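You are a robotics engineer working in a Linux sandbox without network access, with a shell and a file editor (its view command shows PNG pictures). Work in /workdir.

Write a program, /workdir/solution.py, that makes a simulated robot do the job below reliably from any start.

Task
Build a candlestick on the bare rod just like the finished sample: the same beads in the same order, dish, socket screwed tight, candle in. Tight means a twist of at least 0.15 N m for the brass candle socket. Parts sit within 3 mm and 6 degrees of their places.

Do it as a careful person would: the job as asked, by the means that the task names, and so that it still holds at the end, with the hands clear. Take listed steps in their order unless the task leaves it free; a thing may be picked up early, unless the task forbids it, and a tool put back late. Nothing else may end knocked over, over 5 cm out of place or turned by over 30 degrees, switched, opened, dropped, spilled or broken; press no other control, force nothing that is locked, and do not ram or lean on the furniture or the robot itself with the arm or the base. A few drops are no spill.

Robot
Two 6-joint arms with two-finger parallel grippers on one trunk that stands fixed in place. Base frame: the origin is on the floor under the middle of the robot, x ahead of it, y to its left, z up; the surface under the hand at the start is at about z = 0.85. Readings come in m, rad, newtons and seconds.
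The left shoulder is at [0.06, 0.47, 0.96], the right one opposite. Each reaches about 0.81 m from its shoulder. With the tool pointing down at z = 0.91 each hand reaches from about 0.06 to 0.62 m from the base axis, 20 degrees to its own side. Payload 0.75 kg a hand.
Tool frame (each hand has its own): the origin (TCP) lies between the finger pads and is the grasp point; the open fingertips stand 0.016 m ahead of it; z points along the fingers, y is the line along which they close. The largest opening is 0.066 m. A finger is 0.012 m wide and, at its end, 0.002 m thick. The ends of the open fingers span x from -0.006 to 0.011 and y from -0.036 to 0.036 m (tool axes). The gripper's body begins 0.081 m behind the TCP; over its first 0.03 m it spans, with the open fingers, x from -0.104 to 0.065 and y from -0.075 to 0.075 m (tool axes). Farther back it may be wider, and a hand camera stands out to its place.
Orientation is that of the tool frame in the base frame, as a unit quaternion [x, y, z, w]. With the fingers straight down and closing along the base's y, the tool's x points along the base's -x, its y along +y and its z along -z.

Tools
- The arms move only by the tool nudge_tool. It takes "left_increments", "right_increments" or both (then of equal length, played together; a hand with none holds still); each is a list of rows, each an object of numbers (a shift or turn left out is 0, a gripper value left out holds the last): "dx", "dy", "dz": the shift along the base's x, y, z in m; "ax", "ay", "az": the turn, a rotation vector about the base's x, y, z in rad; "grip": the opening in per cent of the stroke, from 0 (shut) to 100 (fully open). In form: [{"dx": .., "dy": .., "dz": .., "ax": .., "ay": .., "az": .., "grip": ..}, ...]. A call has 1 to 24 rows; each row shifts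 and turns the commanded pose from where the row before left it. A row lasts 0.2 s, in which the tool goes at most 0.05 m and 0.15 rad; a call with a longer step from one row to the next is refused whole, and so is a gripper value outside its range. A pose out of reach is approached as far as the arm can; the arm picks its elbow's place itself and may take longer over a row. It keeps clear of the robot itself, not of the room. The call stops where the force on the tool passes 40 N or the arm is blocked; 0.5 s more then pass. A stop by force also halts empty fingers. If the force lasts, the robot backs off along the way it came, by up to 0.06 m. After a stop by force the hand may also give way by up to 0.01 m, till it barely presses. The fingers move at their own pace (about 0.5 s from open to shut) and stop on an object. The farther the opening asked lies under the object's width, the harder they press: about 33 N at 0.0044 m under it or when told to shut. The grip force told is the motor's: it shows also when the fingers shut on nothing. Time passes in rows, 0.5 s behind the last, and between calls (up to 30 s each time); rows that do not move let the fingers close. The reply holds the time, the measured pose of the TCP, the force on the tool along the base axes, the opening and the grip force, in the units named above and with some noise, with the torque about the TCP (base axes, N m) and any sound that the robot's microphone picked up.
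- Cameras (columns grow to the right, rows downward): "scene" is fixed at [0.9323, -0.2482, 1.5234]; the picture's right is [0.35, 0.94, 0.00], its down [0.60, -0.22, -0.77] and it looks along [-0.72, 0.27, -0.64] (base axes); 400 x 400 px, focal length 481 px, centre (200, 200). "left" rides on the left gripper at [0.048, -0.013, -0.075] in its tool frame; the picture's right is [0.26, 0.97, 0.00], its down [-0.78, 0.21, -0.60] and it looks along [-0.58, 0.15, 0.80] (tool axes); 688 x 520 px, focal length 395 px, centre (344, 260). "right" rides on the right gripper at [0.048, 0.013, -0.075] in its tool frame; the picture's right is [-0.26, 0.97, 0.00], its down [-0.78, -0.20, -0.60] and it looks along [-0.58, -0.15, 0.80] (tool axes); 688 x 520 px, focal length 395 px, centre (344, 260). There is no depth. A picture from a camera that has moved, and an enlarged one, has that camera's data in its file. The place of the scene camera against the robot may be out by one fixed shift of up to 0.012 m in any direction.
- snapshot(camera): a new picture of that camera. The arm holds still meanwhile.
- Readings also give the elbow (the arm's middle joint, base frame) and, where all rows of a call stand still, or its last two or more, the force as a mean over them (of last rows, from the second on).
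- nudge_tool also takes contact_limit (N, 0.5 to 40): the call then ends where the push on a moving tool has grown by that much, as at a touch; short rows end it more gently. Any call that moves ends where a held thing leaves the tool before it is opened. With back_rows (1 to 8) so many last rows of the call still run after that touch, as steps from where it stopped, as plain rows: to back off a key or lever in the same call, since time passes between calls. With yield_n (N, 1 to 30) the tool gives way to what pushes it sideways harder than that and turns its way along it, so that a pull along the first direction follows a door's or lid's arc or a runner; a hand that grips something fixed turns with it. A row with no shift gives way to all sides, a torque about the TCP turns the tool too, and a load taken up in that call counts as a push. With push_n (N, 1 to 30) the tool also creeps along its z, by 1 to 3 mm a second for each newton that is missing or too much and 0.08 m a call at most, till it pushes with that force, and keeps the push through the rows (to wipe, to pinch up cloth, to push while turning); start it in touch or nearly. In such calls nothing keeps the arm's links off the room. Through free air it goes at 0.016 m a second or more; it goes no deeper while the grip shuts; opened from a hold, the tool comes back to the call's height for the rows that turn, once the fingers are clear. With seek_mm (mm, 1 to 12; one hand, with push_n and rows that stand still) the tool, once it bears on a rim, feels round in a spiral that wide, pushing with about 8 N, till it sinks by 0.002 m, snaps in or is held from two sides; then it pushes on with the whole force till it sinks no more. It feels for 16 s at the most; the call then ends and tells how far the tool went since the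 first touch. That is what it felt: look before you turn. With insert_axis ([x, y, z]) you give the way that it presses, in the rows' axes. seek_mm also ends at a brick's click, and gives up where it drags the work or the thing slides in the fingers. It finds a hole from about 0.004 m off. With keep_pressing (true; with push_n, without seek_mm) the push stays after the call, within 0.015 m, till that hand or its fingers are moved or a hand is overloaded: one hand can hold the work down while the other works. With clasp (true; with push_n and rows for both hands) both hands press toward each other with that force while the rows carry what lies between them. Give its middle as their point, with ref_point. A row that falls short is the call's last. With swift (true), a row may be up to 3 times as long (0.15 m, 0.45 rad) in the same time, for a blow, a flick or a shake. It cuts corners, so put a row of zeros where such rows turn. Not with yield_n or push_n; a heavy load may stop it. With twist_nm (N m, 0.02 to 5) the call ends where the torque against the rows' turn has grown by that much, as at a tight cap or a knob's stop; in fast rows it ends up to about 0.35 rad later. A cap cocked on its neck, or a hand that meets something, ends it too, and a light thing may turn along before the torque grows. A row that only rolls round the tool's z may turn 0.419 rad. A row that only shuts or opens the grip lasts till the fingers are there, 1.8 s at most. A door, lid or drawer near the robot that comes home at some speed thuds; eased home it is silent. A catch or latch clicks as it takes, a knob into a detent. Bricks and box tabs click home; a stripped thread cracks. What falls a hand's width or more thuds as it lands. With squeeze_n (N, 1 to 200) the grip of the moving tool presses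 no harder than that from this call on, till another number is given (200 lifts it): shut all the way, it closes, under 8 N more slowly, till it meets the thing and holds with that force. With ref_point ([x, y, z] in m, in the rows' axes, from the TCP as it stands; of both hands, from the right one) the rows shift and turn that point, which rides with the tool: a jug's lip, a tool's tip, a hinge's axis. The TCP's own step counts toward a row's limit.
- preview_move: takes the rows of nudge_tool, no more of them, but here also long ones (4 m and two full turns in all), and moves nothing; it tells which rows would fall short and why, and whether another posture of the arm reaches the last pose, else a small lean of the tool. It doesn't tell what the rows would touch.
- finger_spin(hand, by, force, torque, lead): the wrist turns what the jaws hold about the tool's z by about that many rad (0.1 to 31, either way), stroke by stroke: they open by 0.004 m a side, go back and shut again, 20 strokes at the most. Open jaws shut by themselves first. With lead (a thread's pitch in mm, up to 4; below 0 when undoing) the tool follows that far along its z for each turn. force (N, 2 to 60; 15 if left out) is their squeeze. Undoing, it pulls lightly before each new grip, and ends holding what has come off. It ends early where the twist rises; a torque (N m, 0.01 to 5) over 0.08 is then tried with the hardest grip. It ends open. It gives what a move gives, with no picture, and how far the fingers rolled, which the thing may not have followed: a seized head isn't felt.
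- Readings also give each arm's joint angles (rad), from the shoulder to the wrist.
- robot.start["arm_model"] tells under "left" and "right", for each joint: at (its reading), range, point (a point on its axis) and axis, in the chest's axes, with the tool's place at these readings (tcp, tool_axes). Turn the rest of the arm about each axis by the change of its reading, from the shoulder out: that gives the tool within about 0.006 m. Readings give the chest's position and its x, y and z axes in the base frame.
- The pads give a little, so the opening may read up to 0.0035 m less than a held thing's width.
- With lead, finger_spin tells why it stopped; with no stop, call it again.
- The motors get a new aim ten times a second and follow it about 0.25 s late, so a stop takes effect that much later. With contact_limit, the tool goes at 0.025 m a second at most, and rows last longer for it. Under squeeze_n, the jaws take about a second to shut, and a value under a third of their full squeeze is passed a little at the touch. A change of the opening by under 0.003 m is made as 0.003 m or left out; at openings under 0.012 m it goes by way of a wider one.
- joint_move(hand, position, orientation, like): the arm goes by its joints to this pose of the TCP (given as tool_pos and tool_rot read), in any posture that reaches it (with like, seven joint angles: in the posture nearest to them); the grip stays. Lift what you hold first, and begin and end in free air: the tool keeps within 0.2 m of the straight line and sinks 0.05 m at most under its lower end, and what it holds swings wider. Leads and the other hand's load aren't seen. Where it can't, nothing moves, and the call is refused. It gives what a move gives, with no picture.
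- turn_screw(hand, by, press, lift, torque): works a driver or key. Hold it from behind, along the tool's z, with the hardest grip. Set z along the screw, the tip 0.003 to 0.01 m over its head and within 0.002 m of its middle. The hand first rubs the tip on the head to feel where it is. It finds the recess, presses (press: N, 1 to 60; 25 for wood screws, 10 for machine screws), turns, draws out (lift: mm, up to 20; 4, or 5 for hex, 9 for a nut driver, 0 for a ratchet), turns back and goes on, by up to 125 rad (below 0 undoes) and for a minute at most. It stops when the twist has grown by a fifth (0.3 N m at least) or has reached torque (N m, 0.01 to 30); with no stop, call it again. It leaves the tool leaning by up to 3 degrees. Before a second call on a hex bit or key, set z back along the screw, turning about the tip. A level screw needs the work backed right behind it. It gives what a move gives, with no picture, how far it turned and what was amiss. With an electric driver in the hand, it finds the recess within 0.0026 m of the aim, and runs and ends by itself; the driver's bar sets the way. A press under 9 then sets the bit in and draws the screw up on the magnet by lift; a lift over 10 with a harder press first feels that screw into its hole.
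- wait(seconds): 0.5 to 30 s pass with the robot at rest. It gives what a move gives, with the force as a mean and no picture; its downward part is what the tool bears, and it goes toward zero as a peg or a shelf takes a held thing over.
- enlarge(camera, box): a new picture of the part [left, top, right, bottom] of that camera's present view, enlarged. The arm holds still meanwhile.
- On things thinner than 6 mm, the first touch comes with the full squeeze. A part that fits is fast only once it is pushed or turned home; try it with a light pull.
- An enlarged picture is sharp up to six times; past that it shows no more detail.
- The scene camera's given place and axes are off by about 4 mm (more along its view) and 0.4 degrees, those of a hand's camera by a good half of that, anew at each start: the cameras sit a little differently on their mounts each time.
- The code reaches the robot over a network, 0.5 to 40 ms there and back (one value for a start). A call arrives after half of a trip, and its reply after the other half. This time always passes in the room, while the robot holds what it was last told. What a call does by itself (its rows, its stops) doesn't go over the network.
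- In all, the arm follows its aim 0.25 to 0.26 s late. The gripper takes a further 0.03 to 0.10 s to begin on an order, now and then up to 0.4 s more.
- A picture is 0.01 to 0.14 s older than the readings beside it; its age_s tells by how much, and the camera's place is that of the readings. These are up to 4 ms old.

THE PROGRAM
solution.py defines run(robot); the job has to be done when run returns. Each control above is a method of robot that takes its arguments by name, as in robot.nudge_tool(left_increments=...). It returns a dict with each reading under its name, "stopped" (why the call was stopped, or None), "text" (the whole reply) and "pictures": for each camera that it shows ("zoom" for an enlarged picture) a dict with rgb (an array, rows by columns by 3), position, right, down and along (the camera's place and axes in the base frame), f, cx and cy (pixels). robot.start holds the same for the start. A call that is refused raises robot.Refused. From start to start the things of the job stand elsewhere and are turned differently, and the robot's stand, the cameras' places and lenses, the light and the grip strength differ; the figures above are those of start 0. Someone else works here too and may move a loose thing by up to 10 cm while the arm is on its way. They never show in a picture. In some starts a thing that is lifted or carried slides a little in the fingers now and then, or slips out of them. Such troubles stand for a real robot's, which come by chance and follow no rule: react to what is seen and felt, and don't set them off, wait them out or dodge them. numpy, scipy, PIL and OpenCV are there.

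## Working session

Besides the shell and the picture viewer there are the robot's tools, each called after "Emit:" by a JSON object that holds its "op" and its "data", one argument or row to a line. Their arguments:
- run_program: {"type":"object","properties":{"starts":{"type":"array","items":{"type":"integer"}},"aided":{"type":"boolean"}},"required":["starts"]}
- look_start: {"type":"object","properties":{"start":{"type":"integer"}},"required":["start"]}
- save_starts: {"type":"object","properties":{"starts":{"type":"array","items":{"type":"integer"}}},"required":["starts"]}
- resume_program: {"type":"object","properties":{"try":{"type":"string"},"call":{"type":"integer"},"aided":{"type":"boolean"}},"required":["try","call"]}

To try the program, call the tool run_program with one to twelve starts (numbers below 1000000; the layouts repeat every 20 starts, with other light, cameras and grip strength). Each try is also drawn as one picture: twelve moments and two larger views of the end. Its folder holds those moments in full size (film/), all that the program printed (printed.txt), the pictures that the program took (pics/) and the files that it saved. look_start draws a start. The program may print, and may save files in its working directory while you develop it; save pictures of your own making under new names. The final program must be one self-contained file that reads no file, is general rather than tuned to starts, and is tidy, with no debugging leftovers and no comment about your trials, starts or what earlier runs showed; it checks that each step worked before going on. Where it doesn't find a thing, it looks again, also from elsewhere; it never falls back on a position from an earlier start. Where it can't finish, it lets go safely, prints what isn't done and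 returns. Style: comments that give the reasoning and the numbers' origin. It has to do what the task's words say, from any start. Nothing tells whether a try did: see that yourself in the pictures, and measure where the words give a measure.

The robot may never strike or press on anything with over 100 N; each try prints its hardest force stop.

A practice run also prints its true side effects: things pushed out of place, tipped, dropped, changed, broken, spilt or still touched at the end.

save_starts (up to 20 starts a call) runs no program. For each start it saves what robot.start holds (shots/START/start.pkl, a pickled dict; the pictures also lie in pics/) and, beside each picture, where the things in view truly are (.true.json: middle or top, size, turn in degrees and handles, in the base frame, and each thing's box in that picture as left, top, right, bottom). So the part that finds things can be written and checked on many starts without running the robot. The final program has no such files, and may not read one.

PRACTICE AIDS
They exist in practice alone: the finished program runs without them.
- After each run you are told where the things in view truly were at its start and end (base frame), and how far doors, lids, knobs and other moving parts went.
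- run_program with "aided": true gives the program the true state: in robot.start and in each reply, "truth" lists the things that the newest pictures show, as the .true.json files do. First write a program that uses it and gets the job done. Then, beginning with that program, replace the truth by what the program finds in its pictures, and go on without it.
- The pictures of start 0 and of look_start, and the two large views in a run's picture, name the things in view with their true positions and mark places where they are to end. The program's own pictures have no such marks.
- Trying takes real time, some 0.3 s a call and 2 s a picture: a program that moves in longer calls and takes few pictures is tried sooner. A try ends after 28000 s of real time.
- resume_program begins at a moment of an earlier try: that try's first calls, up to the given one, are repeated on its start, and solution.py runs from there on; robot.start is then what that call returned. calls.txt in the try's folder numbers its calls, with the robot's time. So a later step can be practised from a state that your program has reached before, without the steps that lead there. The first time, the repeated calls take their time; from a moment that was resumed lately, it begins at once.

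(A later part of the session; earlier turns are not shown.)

```bash
cd /workdir; cat src/p6_job.py
```

```text
# ----------------------------------------------------------------------------------------
# The job.
# ----------------------------------------------------------------------------------------

# Out of the fixed camera's way, with the fingertips higher than the sample.
PARK = {"left": np.array([0.21, 0.36, 1.14, -0.4, 0]), "right": np.array([0.23, -0.38, 1.14, 0.4, 0])}
FINGER_FRONT = 0.0093           # the fingertips reach this far along the tool's x
SWINGS = np.arange(-1.35, 1.36, 0.15)       # yaws that are tried, against the arm's own heading
# A grip is named by the hand's tilt when the part is upright. The first suits best; more tilt
# reaches farther. A toppled part needs the hand nearly level, or has to be turned round first.
GRIPS = (0.6, 0.45, 0.3, 0.7, 0.8)
TOPPLED_GRIPS = (1.1, 1.25, 1.4, 1.55, 1.9, 2.2, -1.0, -1.3)
TIGHT = 0.15                    # N m, as the task asks
# The foot turns along at about that twist, so one hand holds it down. The other presses just enough
# to follow the thread, since that uses up its fingers' hold (15 to 25 N); alone it has to press more.
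FOOT_PRESS, THREAD_PRESS, LONE_PRESS = 12, 2.5, 4.5
FOOT_JAWS = 0.03                # two fingertips this far apart keep the foot from spinning about them
BODY = 0.081                    # the gripper's body begins this far behind the TCP


def hold_offset(shape, tilt):
    """Where the TCP lies from an upright part's middle: ahead and up.

    The fingers meet a round part on an upright line, and cover most of it when their lowest
    corner lies on that line. They keep 1.8 mm over the table.
    """
    x = FINGER_FRONT * np.clip(tilt / 0.5, 0, 1)
    lowest = TIP * np.cos(tilt) + FINGER_FRONT * np.maximum(np.sin(tilt), 0)
    return x * np.cos(tilt) - TIP * np.sin(tilt), lowest + max(0.0018, shape.grip - 0.007) - shape.height / 2


def holding(shape, centre, yaw, tilt):
    """The poses in which the hand holds an upright part whose middle is at `centre`."""
    yaw, tilt = np.broadcast_arrays(yaw, tilt)
    ahead, up = hold_offset(shape, tilt)
    return np.stack([centre[0] + ahead * np.cos(yaw), centre[1] + ahead * np.sin(yaw), centre[2] + up, yaw, tilt], -1)


def grasps(arm, thing, grip):
    """The poses in which an arm could take a thing off the table with this grip."""
    if thing.upright():
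        return holding(thing.shape, thing.centre, arm.heading(thing.centre) + SWINGS, grip)
    poses = []
    for axis, sense in itertools.product([thing.axis, -thing.axis][:1 + thing.shape.reversible], (1, -1)):
        yaw, tilt = arm.facing(thing.centre, np.arctan2(sense * axis[1], sense * axis[0])), grip - sense * angle(axis, UP)
        middle = thing.centre + (thing.shape.grip - thing.shape.height / 2) * axis
        poses.append(np.r_[middle - tool_axes(yaw, tilt) @ [0.004, 0, TIP - 0.007], yaw, tilt])    # 7 mm past its axis
    return np.array(poses)


def moved(poses, back=0.0, up=0.0, away=0.0):
    """Poses drawn back along the fingers, lifted, and drawn away on the level."""
    poses = np.array(poses, float)
    yaw, tilt = poses[..., 3], poses[..., 4]
    level = away + back * np.sin(tilt)
    poses[..., :3] += np.stack([-level * np.cos(yaw), -level * np.sin(yaw), up + back * np.cos(tilt)], -1)
    return poses


def place_and_axes(pose):
    return pose[:3], tool_axes(pose[3], pose[4])


def hover_gap(shape, tilt):
    """The gap under a held part at which both cameras see the rod's tip 8 mm clear of it."""
    ahead, up = hold_offset(shape, tilt)
    x, _, z = CAMERA_PLACE["left"]
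    behind, above = x * np.cos(tilt) - z * np.sin(tilt) - ahead, up - x * np.sin(tilt) - z * np.cos(tilt)
    r, height = shape.profile.T
    hidden = np.max((above - height) * behind / (behind - r)) - above - shape.height / 2
    return 0.008 + max(hidden, np.max(0.85 * r - height) - shape.height / 2)    # the fixed camera looks down at 40 degrees


def at_socket(centre, yaw, tilt):
    """The poses for screwing: no table is in the way, so tilted fingers can reach up to 5 mm deeper."""
    return moved(holding(SHAPES["socket"], centre, yaw, tilt), away=-0.001 - 0.004 * min(tilt / 0.6, 1))


def on_foot(centre, yaws):
    """The poses in which the fingertips rest on the foot, midway between its rim and the lowest bead.

    At a tilt of 0.95 the gripper's body passes the dish, and its camera the table, by over 20 mm.
    """
    tilts = np.full(len(yaws), 0.95)
    tips = np.c_[centre[0] - 0.04 * np.cos(yaws), centre[1] - 0.04 * np.sin(yaws), 0 * yaws + TABLE + 0.019]
    return np.c_[tips - tool_axes(yaws, tilts) @ [FINGER_FRONT, 0, TIP], yaws, tilts]


def name_of(kind):
    return kind + " bead" if kind in BEADS else kind


def jaw_width(shape):
    """The opening in which a part has 10 mm on each side, as far as the hand opens."""
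    return min(OPEN, 2 * shape.radius + 0.02)


def holds(arm, shape):
    """Whether the opening suits the part; it may read 3.5 mm less than the part's width."""
    return -0.005 < arm.width - 2 * shape.radius < 0.002


class Gauge:
    """Tells from the wrist's readings how hard the socket resists.

    They hold the joints' friction, which is the same at the same place of each stroke.
    """

    NOISE = 0.028               # N m, the scatter of readings while nothing resists

    def __init__(self):
        self.readings = []      # of the present stroke: the place in it, and the reading
        self.idle = []          # the same, from strokes in which nothing resisted

    def twist(self):
        """The twist that is sure: the mean of the latest readings, less three times its noise."""
        if not self.idle:
            return 0
        twists = [reading - np.mean([idle for at, idle in self.idle if abs(at - place) <= 3])
                  for place, reading in self.readings[::-1]]
        n = np.arange(1, len(twists) + 1)
        self.twists = twists[::-1]  #DEV
        return np.max(np.cumsum(twists) / n - 3 * self.NOISE / np.sqrt(n), initial=0)

    def bears(self):
        return self.twist() > 0.02

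    def tight(self):
        return self.twist() > TIGHT + 0.01


class Job:
    def __init__(self, robot):
        self.robot, self.room = robot, Room(robot)
        self.arms = self.room.arms
        self.parked = []
        self.to_do = ["beads", "dish", "socket", "candle"]
        self.failures = 0       # how often a held part has failed to go on
        self.doubts = []        # what has been done, but couldn't be confirmed

    # --- getting about

    def other(self, arm):
        return self.arms[1 - self.arms.index(arm)]

    def way_to(self, arm, goal):
        """Over the rod if possible, since the candlestick may be moved while the hand is on its way."""
        below = TIP + 0.01 if arm.load is None else 0.008 + np.max(-(arm.load.points() @ arm.R.T)[:, 2])
        for floor in (ROD_TOP + below, TABLE + 0.09):
            way = find_way(arm, arm.pose(), goal, cloud_of(arm), self.room.obstacles(), floor)
            if way is not None:
                return way
            log("   no way over", floor)  #DEV
        raise Setback("there is no free way")

    def go(self, arm, goal):
        if self.other(arm) is not self.room.steadier:
            self.park(self.other(arm))
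        way = self.way_to(arm, goal)
        self.parked = [other for other in self.parked if other is not arm]
        travel(arm, way)

    def park(self, arm):
        if arm not in self.parked:
            travel(arm, self.way_to(arm, PARK[arm.name]))
            self.parked.append(arm)

    def clear_view(self):
        """Nothing is known yet, so the hands rise over everything before they draw back."""
        for arm in self.arms:
            here = arm.pose()
            travel(arm, [here, np.r_[here[:2], 1.15, here[3:]], PARK[arm.name]])
        self.parked = list(self.arms)

    def free_poses(self, arm, z, swing, tilt):
        """Poses at a height with room all round; `swing` is the hand's yaw against the arm's."""
        places = grid(np.arange(0.16, 0.5, 0.02), np.arange(-0.44, 0.45, 0.02), [z])
        poses = np.c_[places, arm.heading(places) + swing, np.full(len(places), tilt)]
        poses = poses[reach_margin(arm, poses) > 0.015]
        return poses[clearance(arm, poses, hand_points(OPEN), self.room.obstacles()) > 0.035]

    # --- looking

    def views(self):
        """Views of the table, ever more troublesome: the fixed camera's, then the hands' from above."""
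        yield self.room.overview()
        for arm in self.arms:
            self.park(arm)
        yield self.room.overview()
        unseen = grid(np.arange(0.2, 0.65, 0.03), np.arange(-0.55, 0.56, 0.03), [TABLE])
        for arm, swing in itertools.product(self.arms, (0, 0.7, -0.7)):
            poses = self.free_poses(arm, SAMPLE_TOP + 0.035, swing, 0.15)
            if len(poses):
                seen, distance = arm.would_see(poses, unseen)
                best = np.argmax(np.sum(seen / distance, axis=1))
                unseen = unseen[~seen[best] | (distance[best] > 0.4)]
                self.go(arm, poses[best])
                yield arm.look()

    def find_foot(self, level, other):
        for view in self.views():
            foot = self.room.find_foot(view, level, other)
            if foot:
                return foot
        raise GiveUp("a candlestick can't be found")

    def survey(self):
        self.room.sample = self.find_foot(STACK_TOP, None)
        self.room.foot = self.find_foot(FOOT_TOP, self.room.sample)
        self.room.survey()

    def locate(self, kind):
        """Finds where a part has got to: True on the candlestick, False on the table."""
        if any(self.room.shows_seated(arm.look(), kind) for arm in self.arms if arm not in self.parked):
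            return True
        for view in self.views():
            if self.room.shows_seated(view, kind):
                return True
            if self.room.find_part(view, kind, fallen=True):
                return False
        raise GiveUp("the %s can't be found" % name_of(kind))

    def learn_errors(self, arm):
        """Looks at the beads from poses that differ in every joint, to find the arm's errors."""
        been = []
        for z, swing, tilt in ((1.08, 0, 0), (1.06, -0.7, 0.3), (0.98, -0.5, 0.6), (1.06, 0.1, 0.6),
                               (0.99, 0.7, 0.3), (0.98, 0.3, 0)):
            poses = self.free_poses(arm, z, swing, tilt)
            seen, distance = arm.would_see(poses, np.array([t.centre for t in self.room.things.values() if t.kind in BEADS]))
            merit = np.sqrt(np.sum(seen * np.minimum(1, 0.2 / distance), axis=1))
            for pose in been:
                merit -= 0.5 * np.exp(-np.sum((poses - pose)[:, :2] ** 2, axis=1) / 0.1 ** 2)
            been.append(poses[np.argmax(merit)])
            self.go(arm, been[-1])
            fits = self.room.observe(arm.look(), BEADS)
            log("cal", arm.name, been[-1] * 1e3, len(fits), "miss", np.median(MISS.get(arm.name, 0)).round(2), arm.errors[:6] * 1e3)  #DEV
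        arm.calibrated = self.room.scene.calibrated = True

    def read_order(self, foot):
        """The beads on a candlestick, read from the side by the nearer hand."""
        points = np.array([np.r_[foot.centre[:2], z] for z in np.linspace(FOOT_TOP, STACK_TOP, 8)])
        arm = min(self.arms, key=lambda arm: flat(arm.shoulder - foot.centre))
        for swing in (0, 0.4, -0.4):
            poses = np.vstack([self.free_poses(arm, z, swing, 0.65) for z in (0.98, 1.01)])
            seen, distance = arm.would_see(poses, points)
            self.go(arm, poses[np.argmax(seen.sum(axis=1) - 10 * np.abs(distance.mean(axis=1) - 0.22))])
            order = read_beads(arm.look(), foot.centre)
            log("order", order)  #DEV
            if order:
                return order
        raise Setback("the order of the beads can't be read")

    # --- choosing arm and posture

    def best_pose(self, arm, stages, cloud, others, least_reach):
        """Of some moves, each given by its stages, the merit and first pose of that with the most room."""
        reach = np.min([reach_margin(arm, stage) for stage in stages], axis=0)
        gap = np.min([clearance(arm, stage, cloud, others) for stage in stages], axis=0)
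        merit = np.minimum(gap / 0.015, 1) + 0.5 * np.minimum(reach / 0.03, 1) - 0.2 * np.abs(stages[0][:, 3] - arm.heading(stages[0]))
        merit[(gap < 0.003) | (reach < least_reach)] = -np.inf
        return merit.max(), stages[0][np.argmax(merit)]

    def at_table(self, arm, thing, grip):
        """The merit and the pose with which an arm can take a thing, or set it down."""
        poses = grasps(arm, thing, grip)
        poses = poses[(poses[:, 4] > -0.5) & (poses[:, 4] < 0.85)]      # else the gripper's body nears the table
        if not len(poses):
            return -np.inf, None
        stages = [moved(poses, back=back) for back in (0, 0.015, 0.03, 0.05)] + [moved(poses, up=0.04)]
        return self.best_pose(arm, stages, hand_points(jaw_width(thing.shape)), self.room.obstacles(without=thing), 0.006)

    def at_rod(self, arm, kind, grip):
        """The merit and the pose from which an arm can put a part on the candlestick."""
        room, shape = self.room, SHAPES[kind]
        if not -0.1 < grip < 1.7:
            return -np.inf, None
        poses = holding(shape, room.top() + shape.height / 2 * UP, arm.heading(room.top()) + SWINGS, grip)
        low = moved(poses, up=-self.depth_for(kind, grip))
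        stages = [moved(poses, up=hover_gap(shape, grip) + 0.005), low, moved(low, away=0.05)]
        return self.best_pose(arm, stages, hand_points(jaw_width(shape)), room.obstacles(without=room.foot), 0.01)

    def depth_for(self, kind, grip):
        """How far below the top the hand takes a part: to its seat, or till the rod nears the palm."""
        shape = SHAPES[kind]
        seat = self.room.top()[2] - self.room.seat(kind)[2] + shape.height / 2
        # A level hand has the rod beside its palm, but its camera hangs toward the table.
        palm = (BODY - 0.012) / np.cos(grip) if grip < 0.9 else 0.05
        return min(seat, palm + hold_offset(shape, grip)[1] + shape.height / 2)

    def best_carry(self, thing, at_goal):
        """The merit, arm, grip and first pose of the best way to take a thing to a goal."""
        ways = []
        for arm, grip in itertools.product(self.arms, GRIPS if thing.upright() else GRIPS + TOPPLED_GRIPS):
            merit, pose = self.at_table(arm, thing, grip)
            if merit > -np.inf:
                merit += at_goal(arm, grip) - abs(grip - GRIPS[0])
            ways.append((merit, arm, grip, pose))
        return max(ways, key=lambda way: way[0])

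    def free_places(self, kind, upright):
        """Where a part could be put down: between the places at which things have stood, central ones first."""
        shape = SHAPES[kind]
        places = grid(np.arange(0.2, 0.6, 0.025), np.arange(-0.4, 0.4, 0.025), [TABLE + 0.005])
        places = places[[cv2.pointPolygonTest(self.room.ground, tuple(place[:2]), True) > 0.005 for place in places]]
< truncated lines 307-479 >
...         log("   enter", step, (arm.p - p) * 1e3)  #DEV
            if arm.p[2] < p[2] - depth:
                return True
        return False

    def lower(self, arm, touching, last):
        """Takes a load that has gone in down to the depth `last`, or till it sticks; returns its depth."""
        for depth in np.linspace(0.005, last, int((last - 0.005) / 0.018) + 2)[1:]:
            lag = self.carry(arm, touching - depth * UP)
            log("   depth %.0f lag %.1f" % (depth * 1e3, lag * 1e3), arm.force)  #DEV
            if lag > 0.008:
                break
        return depth - lag

    def mount(self, arm):
        """Puts the load on the rod, or into the socket, and lets go."""
        room, shape, kind, grip = self.room, arm.load.shape, arm.load.kind, arm.grip_tilt()
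        half, gap = shape.height / 2 * UP, hover_gap(shape, grip) * UP
        merit, pose = self.at_rod(arm, kind, grip)
        if merit == -np.inf:
            self.put_away(arm)
            raise Setback("this hand doesn't reach the rod")
        self.go(arm, pose)
        # If two tries fail, the cameras err: it feels about, first along their line of sight.
        for aside in ((0, 0), (0, 0), (1, 0), (-1, 0), (0, 1), (0, -1)):
            self.carry(arm, room.top() + half + gap, near=0.003)
            touching = self.aim(arm) + half + about(2, pose[3]) @ np.r_[aside, 0] * 0.0025
            if self.enter(arm, touching, 0.0025 if kind == "socket" else 0.003):
                break
        else:
            raise Setback("it doesn't go on")
        # It would have sunk just as well if the candlestick had been taken from under it.
        if flat(room.follow_foot(room.overview(), room.foot, room.level(), room.sample).centre - room.foot.centre) > 0.008:
            raise Lost("the candlestick has been moved")
        if kind == "socket":
            self.start_thread(arm, touching)
        elif self.lower(arm, touching, self.depth_for(kind, grip) - 0.002) < 0.005:
            raise Setback("it sticks")
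        if kind == "candle":
            arm.sink(0.004)
            arm.press(7)
            log("   candle", (arm.p + arm.R @ arm.load.centre - touching) * 1e3, arm.force)  #DEV
            arm.press(0)
        self.let_go(arm, away=0.05)

    # --- screwing

    def swing_range(self, arm, centre, tilt):
        """How far to either side of the arm's own heading the hand can go round the socket."""
        ends, cloud = [], hand_points(jaw_width(SHAPES["socket"]))
        for side in (1, -1):
            swings = side * np.arange(0, 1.45, 0.1)
            poses = at_socket(centre, arm.heading(centre) + swings, tilt)
            free = (reach_margin(arm, poses) > 0.015) & (clearance(arm, poses, cloud, self.room.obstacles(self.room.foot)) > 0.015)
            ends.append(swings[max(np.cumprod(free).sum() - 1, 0)])
        return ends

    def go_round(self, arm, centre, tilt, swing):
        """Takes the open hand round the socket's axis."""
        turned = wrap(arm.heading(centre) + swing - arm.pose()[3])
        poses = at_socket(centre, arm.pose()[3] + np.linspace(0, turned, int(abs(turned) / 0.14) + 2)[1:], tilt)
        arm.through(poses[:, :3], tool_axes(poses[:, 3], poses[:, 4]))

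    def stroke(self, arm, centre, angle):
        """The joint angles, 0.1 rad apart, that turn the hand clockwise about an upright axis.

        They are played as they are. Steering by the readings would fight the thread, and
        tip or lift the candlestick.
        """
        R = about(2, -0.1 * np.arange(round(angle / 0.1) + 1))
        return np.unwrap(arm.read_joints(centre + R @ (arm.p - centre), R @ arm.R), axis=0)

    def start_thread(self, arm, touching):
        """A first part of a turn, so that the socket is caught before it is let go."""
        centre = arm.p + arm.R @ arm.load.centre
        angle = arm.pose()[3] - arm.heading(centre) - self.swing_range(arm, centre, arm.pose()[4])[1]
        plan = self.stroke(arm, centre, max(angle, 0.1))
        arm.press(THREAD_PRESS)
        arm.follow(plan[1:] - plan[0], 0.003)
        depth = touching[2] - self.see_load(arm)[1].centre[2]       # it may have slid in the fingers instead
        log("   socket depth %.1f" % (depth * 1e3), "turned %.1f" % angle, arm.force)  #DEV
        arm.press(0)
        if depth < 0.002:
            raise Setback("the thread doesn't take")
        self.room.socket_level = SOCKET_LOOSE

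    def see_socket(self, arm, guess):
        view = arm.look()
        fit = max((fit_part(view, "socket", guess, UP, (off, off, off / 2), 0.006, 1.5 * off) for off in (0.003, 0.008)),
                  key=lambda fit: fit.support)
        log("  socket sup %.2f seen %.2f" % (fit.support, fit.seen), (fit.centre - guess) * 1e3, fit.centre * 1e3)  #DEV
        if fit.support < 0.55:
            raise Lost("the socket isn't where it was")
        self.room.foot.centre[:2] = fit.centre[:2]
        self.room.socket_level = np.clip(fit.centre[2] - SHAPES["socket"].height / 2, SOCKET_HOME, SOCKET_LOOSE)
        return fit.centre

    def turn_socket(self, arm, centre, angle, gauge, press):
        """One stroke, in steps, till the socket is tight; tells whether it has resisted.

        Fingers that slip round it also slide down it.
        """
        plan, at, lowest = self.stroke(arm, centre, angle), 0, arm.p[2] - 0.004
        gauge.readings = []
        row = []  #DEV
        if press:
            arm.press(press)
        while at < len(plan) - 1 and not gauge.tight() and (arm.p[2] > lowest or not press):
            to = min(at + (2 if gauge.bears() else 3), len(plan) - 1)
            arm.follow(plan[at + 1:to + 1] - plan[at], 0.003)
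            at = to
            gauge.readings.append((at, arm.twist))
            gauge.twist(); row.append((100 * (gauge.twists[-1] if press else arm.twist), arm.force[2], self.robot.truth.get("foot", {}).get("tilt", -1)))  #DEV
            if gauge.bears(): self.st("  bears %.3f sure %.3f" % (gauge.twists[-1], gauge.twist()), arm, centre, arm.pose()[4])  #DEV
        log("  twist/Fz/tilt", " | ".join(" ".join("%.0f" % x for x in c) for c in zip(*row)))  #DEV
        self.st("  end", arm, centre, arm.pose()[4])  #DEV
        if press and (gauge.bears() or arm.p[2] <= lowest):
            return True
        gauge.idle += gauge.readings
        return False

    def steady(self, arm):
        """Has a hand hold the foot down, if it can get at it."""
        room = self.room
        poses = on_foot(room.foot.centre, arm.heading(room.foot.centre) + SWINGS)
        stages = [moved(poses, back=back) for back in (0, 0.03, 0.06)]
        merit, pose = self.best_pose(arm, stages, hand_points(FOOT_JAWS), room.obstacles(without=room.foot), 0.006)
        log("steady", arm.name, "merit %.2f swing %.2f" % (merit, pose[3] - arm.heading(pose)))  #DEV
        if merit == -np.inf:
            return
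        self.go(arm, moved(pose, back=0.06))
        arm.grip(FOOT_JAWS)
        if room.check() > 0.008:
            raise Setback("things have been moved")
        view = arm.look(); view.block(column(*room.foot.centre[:2], 0.025, ROD_TOP, FOOT_TOP)); fit = fit_part(view, "foot", room.foot.centre, UP, 0.004, 0.01, 0.006); log("   foot sup %.2f seen %.2f" % (fit.support, fit.seen), (fit.centre - room.foot.centre) * 1e3, arm.q * 100)  #DEV
        for back in (0.02, 0):
            self.reach_to(arm, moved(pose, back=back, up=0.005), 0.002)
        arm.sink(arm.p[2] - pose[2] + 0.001)
        log("   touch", (arm.p - pose[:3]) * 1e3, arm.force)  #DEV
        arm.press(FOOT_PRESS)
        log("   pressed", (arm.p - pose[:3]) * 1e3, arm.force); self.st("   ", arm, room.seat("socket"), 0)  #DEV
        if np.linalg.norm(arm.p - pose[:3]) > 0.009:    # beside the foot they would sink by 19 mm
            raise Setback("the fingers missed the foot")
        room.steadier = arm

    def screwing_posture(self, arms):
        """The arm and tilt that give the longest stroke, and its ends. An upright hand turns most truly."""
        postures = [(arm, tilt, self.swing_range(arm, self.room.seat("socket"), tilt))
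                    for arm in arms for tilt in np.arange(0, 0.8, 0.15)]
        return max(postures, key=lambda posture: np.ptp(posture[2]) - 1.5 * posture[1])

    def screw(self):
        """Runs the socket down stroke by stroke, till it has resisted hard enough in two of them."""
        room, shape = self.room, SHAPES["socket"]
        arm = self.screwing_posture(self.arms)[0]
        self.steady(self.other(arm))
        _, tilt, (first, last) = self.screwing_posture([arm])
        log("screw", arm.name, "tilt %.2f" % tilt, "%.1f %.1f" % (first, last))  #DEV
        if first - last < 0.4:
            raise GiveUp("no hand can turn the socket")
        centre, retreat = room.seat("socket"), {"away": 0.04} if tilt > 0.4 else {"back": 0.04}
        self.go(arm, moved(at_socket(centre, arm.heading(centre), tilt), **retreat))
        arm.grip(jaw_width(shape))
        centre = self.see_socket(arm, centre)
        self.reach_to(arm, at_socket(centre, arm.heading(centre), tilt), 0.002)

        gauge, proofs, most, strained = Gauge(), 0, 0, 0
        self.go_round(arm, centre, tilt, first)
        self.turn_socket(arm, centre, first - last, gauge, 0)   # open fingers show the joints' own friction
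        for _ in range(int(55 / (first - last))):               # six turns are 38 rad; the rest is for slip
            self.go_round(arm, centre, tilt, first)
            centre = self.see_socket(arm, centre)
            arm.settle(*place_and_axes(at_socket(centre, arm.heading(centre) + first, tilt)), near=0.001, height=0.0015)
            arm.grip(0, squeeze_n=200)
            if not holds(arm, shape):
                raise Setback("the fingers missed the socket")
            in_hand = arm.R.T @ (centre - arm.p)
            resisted = self.turn_socket(arm, centre, first - last, gauge, THREAD_PRESS if room.steadier else LONE_PRESS)
            centre = np.r_[(arm.p + arm.R @ in_hand)[:2], centre[2]]
            arm.press(0)
            arm.grip(jaw_width(shape))
            proofs, most, strained = proofs + gauge.tight(), max(most, gauge.twist()), (strained + first - last) * resisted
            # Even a soft seat is tight within 4 rad; beyond twice that, the fingers are only slipping.
            if proofs == 2 or strained > 8:
                break
        self.see_socket(arm, centre)
        arm.straight(*place_and_axes(moved(arm.pose(), **retreat)), step=0.01)
        if room.steadier:
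            log("   steadier", room.steadier.p * 1e3, room.steadier.force)  #DEV
            self.back_off(room.steadier)
        log("SCREWED proofs %d most %.3f strained %d level %.1f" % (proofs, most, strained, (room.socket_level - SOCKET_HOME) * 1e3))  #DEV
        if room.socket_level > SOCKET_HOME + 0.0018:
            raise Setback("the socket doesn't go down")
        room.socket_level = SOCKET_HOME
        if most < TIGHT:
            self.doubts.append("the socket may not be tight: only %.2f N m are sure" % most)

    # --- the steps, and what to do when one fails

    def holder(self):
        return next((arm for arm in self.arms if arm.load), None)

    def back_off(self, arm):
        """Gets a hand clear from wherever it has been left."""
        if arm is self.room.steadier:           # the other hand is above it, and goes first
            self.park(self.other(arm))
            self.room.steadier = None
        arm.rest()
        if arm.push:
            arm.press(0)
        at_rod = flat(arm.p - self.room.foot.centre) < 0.035 if self.room.foot else False
        if arm.load and holds(arm, arm.load.shape):
            lowest = np.min((arm.p + arm.load.points() @ arm.R.T)[:, 2])
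            lift = (self.room.top()[2] if at_rod else TABLE + 0.02) + 0.015 - lowest
            if lift > 0:
                arm.straight(arm.p + lift * UP, step=0.005)
            return
        arm.load = None
        arm.grip(min(OPEN, arm.width + 0.02) if arm.width > 0.005 else 0.04)
        if at_rod or arm.p[2] < TABLE + 0.05:
            level = at_rod and (arm.pose()[4] > 0.4 or arm.p[2] < ROD_TOP)
            arm.straight(*place_and_axes(moved(arm.pose(), **{"away" if level else "back": 0.05})), step=0.01)

    def clear_hands(self):
        for arm in sorted(self.arms, key=lambda arm: arm is self.room.steadier):
            for _ in range(3 * (arm not in self.parked)):
                with contextlib.suppress(Setback):
                    self.back_off(arm)
                    break

    def persist(self, step, *arguments, tries=3):
        """Does a step, and begins it anew after a setback."""
        lost = False
        for _ in range(tries):
            try:
                if lost:
                    self.room.foot = self.find_foot(self.room.level(), self.room.sample)
                return step(*arguments)
            except Setback as setback:
                log("SETBACK", step.__name__, arguments[:1], setback, self.robot.n)  #DEV
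                reason, lost = str(setback), isinstance(setback, Lost)
                self.clear_hands()
        raise GiveUp(reason)

    def put_on(self, kind):
        """Brings a part to its place from wherever it is, and sees that it sits there."""
        room = self.room
        room.check()
        if self.holder():
            self.failures += 1
            if self.failures % 3 == 0:          # a new grip may do better
                self.put_away(self.holder())
        if self.holder() or kind in room.things or not self.locate(kind):
            room.built = [other for other in room.built if other != kind]
            self.mount(self.holder() or self.fetch(kind))
            if not self.locate(kind):
                raise Setback("it has fallen off")
        if kind not in room.built:
            room.built.append(kind)
        if kind == "socket":
            self.screw()
        log("DONE", kind, self.robot.n, self.robot.clock)  #DEV

    def build(self):
        self.persist(self.clear_view)
        self.persist(self.survey)
        for arm in self.arms[::-1]:
            self.persist(self.learn_errors, arm)
        self.persist(self.survey)
        self.to_do = self.persist(self.read_order, self.room.sample) + self.to_do[1:]
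        for kind in self.to_do:                 # a part that isn't known can't be kept clear of
            if kind not in self.room.things:
                self.persist(self.locate, kind)
        while self.to_do:
            self.persist(self.put_on, self.to_do[0], tries=10)
            self.to_do.pop(0)

    def wind_up(self):
        """Puts down what is still held, and takes the hands out of the way."""
        with contextlib.suppress(GiveUp):
            if self.holder():
                self.persist(self.put_away, self.holder())
            for arm in self.arms:
                self.persist(self.park, arm)
```

```bash
cd /workdir; sed -n 300,485p src/p6_job.py; cat src/p7_run.py
```

```text
        return max(ways, key=lambda way: way[0])

    def free_places(self, kind, upright):
        """Where a part could be put down: between the places at which things have stood, central ones first."""
        shape = SHAPES[kind]
        places = grid(np.arange(0.2, 0.6, 0.025), np.arange(-0.4, 0.4, 0.025), [TABLE + 0.005])
        places = places[[cv2.pointPolygonTest(self.room.ground, tuple(place[:2]), True) > 0.005 for place in places]]
        room_needed = 0.025 + (shape.radius if upright else np.hypot(*shape.profile.T).max())
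        places = places[gap_to(places[:, None], self.room.obstacles(without=self.room.things.get(kind))) > room_needed]
        return [Thing(kind, np.r_[x, y, shape.rest(axis)], axis) for x, y, _ in sorted(places, key=lambda p: abs(p[1]) + 0.5 * p[0])
                for axis in ([UP] if upright else toppled_axes(shape)[:12:2])]

    def relay(self, kind):
        """Puts a part where an arm that reaches the candlestick can take it."""
        thing = self.room.things.pop(kind)
        at_rod = {(arm, grip): self.at_rod(arm, kind, grip)[0] for arm in self.arms for grip in GRIPS + TOPPLED_GRIPS}
        options = []
        for place in self.free_places(kind, thing.upright()):
            second = self.best_carry(place, lambda *way: at_rod[way])[0]
            if second > -np.inf:
                first = self.best_carry(thing, lambda arm, grip: self.at_table(arm, place, grip)[0])
                options += [(first[0] + second, place, first)] if first[0] > -np.inf else []
            if len(options) == 12:
                break
        self.room.things[kind] = thing
        if not options:
            raise GiveUp("no hand can bring the %s to the rod" % name_of(kind))
        _, place, (_, arm, grip, pose) = max(options, key=lambda option: option[0])
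        log("relay", kind, place.centre * 1e3)  #DEV
        self.pick_up(arm, kind, grip, pose)
        self.set_down(arm, place, self.at_table(arm, place, grip)[1])

    # --- picking up and setting down

    def reach_to(self, arm, pose, near):
        """Moves straight to a pose, and makes sure that nothing has held the hand back."""
        arm.straight(*place_and_axes(pose), step=0.008)
        arm.settle(*place_and_axes(pose), near=near, height=near)
        if np.linalg.norm(arm.p - pose[:3]) > near + 0.003:
            raise Setback("something is in the hand's way")

    def pick_up(self, arm, kind, grip, planned):
        thing, shape = self.room.things[kind], SHAPES[kind]
        self.go(arm, moved(planned, back=0.05))
        fits = self.room.observe(arm.look(), LOOSE)
        log("pick", kind, arm.name, "yaw %.2f tilt %.2f" % tuple(planned[3:]), thing.centre * 1e3, kind in fits and ((fits[kind].centre - thing.centre) * 1e3, round(fits[kind].merit, 2)), len(fits), "miss", np.median(MISS[arm.name]).round(2))  #DEV
        if kind not in fits:
            del self.room.things[kind]
        if self.room.things.get(kind) is not thing:
            raise Setback("it isn't where it was")
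        if self.room.check() > 0.008 or self.room.things.get(kind) is not thing:
            raise Setback("things have been moved")
        arm.grip(jaw_width(shape))
        goal = min(grasps(arm, thing, grip), key=lambda pose: np.abs(pose - planned)[3:].sum())
        for back, near in ((0.03, 0.002), (0.006, 0.0015), (0, 0.001)):
            self.reach_to(arm, moved(goal, back=back), near)
        arm.grip(0, squeeze_n=15)
        arm.rest()
        log("   width %.1f" % (arm.width * 1e3), "of %.1f" % (shape.radius * 2e3), (arm.p - goal[:3]) * 1e3)  #DEV
        del self.room.things[kind]
        if not holds(arm, shape):
            raise Setback("the fingers missed it")
        arm.load = Thing(kind, arm.R.T @ (thing.centre - arm.p) * [1, 0, 1], tool_axes(0, grip).T @ UP)
        arm.straight(arm.p + 0.04 * UP, step=0.01)

    def fetch(self, kind):
        """Takes a part from the table; returns the arm that holds it."""
        for _ in range(2):
            merit, arm, grip, pose = self.best_carry(self.room.things[kind], lambda arm, grip: self.at_rod(arm, kind, grip)[0])
            if merit > -np.inf:
                self.pick_up(arm, kind, grip, pose)
                return arm
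            self.relay(kind)
        raise Setback("it is out of reach")

    def set_down(self, arm, place, pose):
        self.go(arm, moved(pose, up=0.04))
        with contextlib.suppress(Setback):      # if it can't be seen, it is as it was taken
            self.see_load(arm)
        axis = place.axis * np.sign(place.axis @ arm.R @ arm.load.axis)
        for gap in (0.015, 0.004):
            self.carry(arm, place.centre + gap * UP, axis, near=0.002)
        arm.sink(arm.p[2] - self.carrying(arm, place.centre, axis)[0][2] + 0.001)
        self.room.things[place.kind] = Thing(place.kind, np.r_[(arm.p + arm.R @ arm.load.centre)[:2], place.centre[2]], place.axis)
        self.let_go(arm, back=0.05)

    def put_away(self, arm):
        """Sets the load down wherever there is most room for it."""
        grip = arm.grip_tilt()
        options = [(*self.at_table(arm, place, grip), place) for place in self.free_places(arm.load.kind, -0.5 < grip < 0.85)]
        merit, pose, place = max(options, key=lambda option: option[0], default=(-np.inf, None, None))
        if merit == -np.inf:
            raise Setback("there is no room to put it down")
        self.set_down(arm, place, pose)

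    def let_go(self, arm, **retreat):
        arm.grip(jaw_width(arm.load.shape))
        arm.load = None
        arm.straight(*place_and_axes(moved(arm.pose(), **retreat)), step=0.01)

    # --- putting on the rod

    def fit_load(self, arm, view, shift=0.006, lean=0.12):
        """The held part's pose in a view. The fingers hide none of it from their own camera."""
        if view.camera is arm:
            view.free[:] = 1
        return fit_part(view, arm.load.kind, arm.p + arm.R @ arm.load.centre, arm.R @ arm.load.axis, shift, lean, shift)

    def see_load(self, arm):
        """Measures how the part sits in the fingers; returns the view and the fit."""
        view = arm.look()
        if not holds(arm, arm.load.shape):
            raise Setback("it has slipped out")
        fit = self.fit_load(arm, view)
        if fit.support < 0.7:       # it may have slid or swung farther
            fit = max(fit, self.fit_load(arm, view, 0.015, 0.4), key=lambda fit: fit.support)
        log("   load sup %.2f" % fit.support, (arm.R.T @ (fit.centre - arm.p) - arm.load.centre) * 1e3, "lean %.3f" % angle(arm.R.T @ fit.axis, arm.load.axis))  #DEV
        if fit.support < 0.5:
            raise Setback("it can't be made out in the fingers")
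        arm.load.centre, arm.load.axis = arm.R.T @ (fit.centre - arm.p), arm.R.T @ fit.axis
        return view, fit

    def aim(self, arm):
        """Measures the held part against the candlestick's top, and returns where that is for this arm.

        Each camera sees both, so its own errors drop out; one supplies the depth that the other lacks.
        """
        room, load = self.room, arm.load
        view, part = self.see_load(arm)
        view.block(arm.p + load.points() @ arm.R.T, 3)
        pairs = [(part, room.fit_top(view, room.top()))]
        top = pairs[0][1].centre if pairs[0][1].support > 0.55 else room.top()
        view = room.hide_arms(room.scene.look_at(column(*top[:2], 0.03, part.centre[2] + 0.03, FOOT_TOP)))
        part = self.fit_load(arm, view, 0.002, 0.03)
        view.block(arm.p + load.points() @ arm.R.T, 3)
        pairs.append((part, room.fit_top(view, top)))
        for a, b in pairs: log("   part sup %.2f seen %.2f" % (a.support, a.seen), "top sup %.2f seen %.2f" % (b.support, b.seen), (b.centre - room.top()) * 1e3, np.sqrt(np.diag(b.doubt))[:3] * 1e3, "d", (a.centre - b.centre) * 1e3)  #DEV
        held = pairs[0][0].centre
        pairs = [(a, b) for a, b in pairs if min(a.support, b.support) > 0.55 and b.seen > 0.25]
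        if not pairs:
            raise Lost("the candlestick isn't where it was")
        # Where it was last seen counts too, as good to 2 mm: the candle hides the socket from the hand.
        top = held - fuse([a.centre - b.centre for a, b in pairs] + [held - room.top()],
                          [(a.doubt + b.doubt)[:3, :3] for a, b in pairs] + [0.002 ** 2 * np.eye(3)])
        log("   top", (top - room.top()) * 1e3)  #DEV
        room.foot.centre[:2] = top[:2]
        return top

    def carrying(self, arm, centre, axis=UP):
        """The tool's pose at which its load has this middle and axis."""
        R = turn(np.cross(arm.R @ arm.load.axis, axis)) @ arm.R
        return centre - R @ arm.load.centre, R

    def carry(self, arm, centre, axis=UP, near=None):
        """Brings the load's middle straight to a place; returns how far it stays above."""
        p, R = self.carrying(arm, centre, axis)
        arm.straight(p, R, step=0.004)
        if near:
            arm.settle(p, R, near=near, height=near)
        if not holds(arm, arm.load.shape):
            raise Setback("it has slipped out")
        return arm.p[2] - p[2]

    def enter(self, arm, touching, depth):
        """Lowers the load from just over the place at which it touches; tells whether it goes in.

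        The joints stick and slip by a millimetre or two. A part that comes down beside its
        hole rests there lightly, and drops in as it is slid toward the middle.
        """
        for gap in (0.016, 0.007):
            self.carry(arm, touching + gap * UP)
        p, R = self.carrying(arm, touching)
        miss = arm.line_up(p, R)
        log("   lined up %.2f" % (miss * 1e3), (arm.p - p) * 1e3)  #DEV
        for step in range(6):
            if step % 2:
                arm.adjust((p - arm.p) * [1, 1, 0], np.zeros(3), upright=0.1, shoulder=False)
            else:
                arm.sink(np.clip(arm.p[2] - p[2], 0, 0.02) + (0.005 if step == 0 else 0.003))
            log("   enter", step, (arm.p - p) * 1e3)  #DEV
            if arm.p[2] < p[2] - depth:
                return True
        return False

    def lower(self, arm, touching, last):
        """Takes a load that has gone in down to the depth `last`, or till it sticks; returns its depth."""


def run(robot):
    job = Job(robot)
    try:
        job.build()
    except Exception as reason:         # whatever has gone wrong, the hands have to come clear
        import traceback; log(traceback.format_exc())  #DEV
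        print("Stopped: %s. Not done: %s." % (reason, ", ".join(map(name_of, job.to_do))))
        job.clear_hands()
    job.wind_up()
    for doubt in job.doubts:
        print("Not confirmed: %s." % doubt)
```

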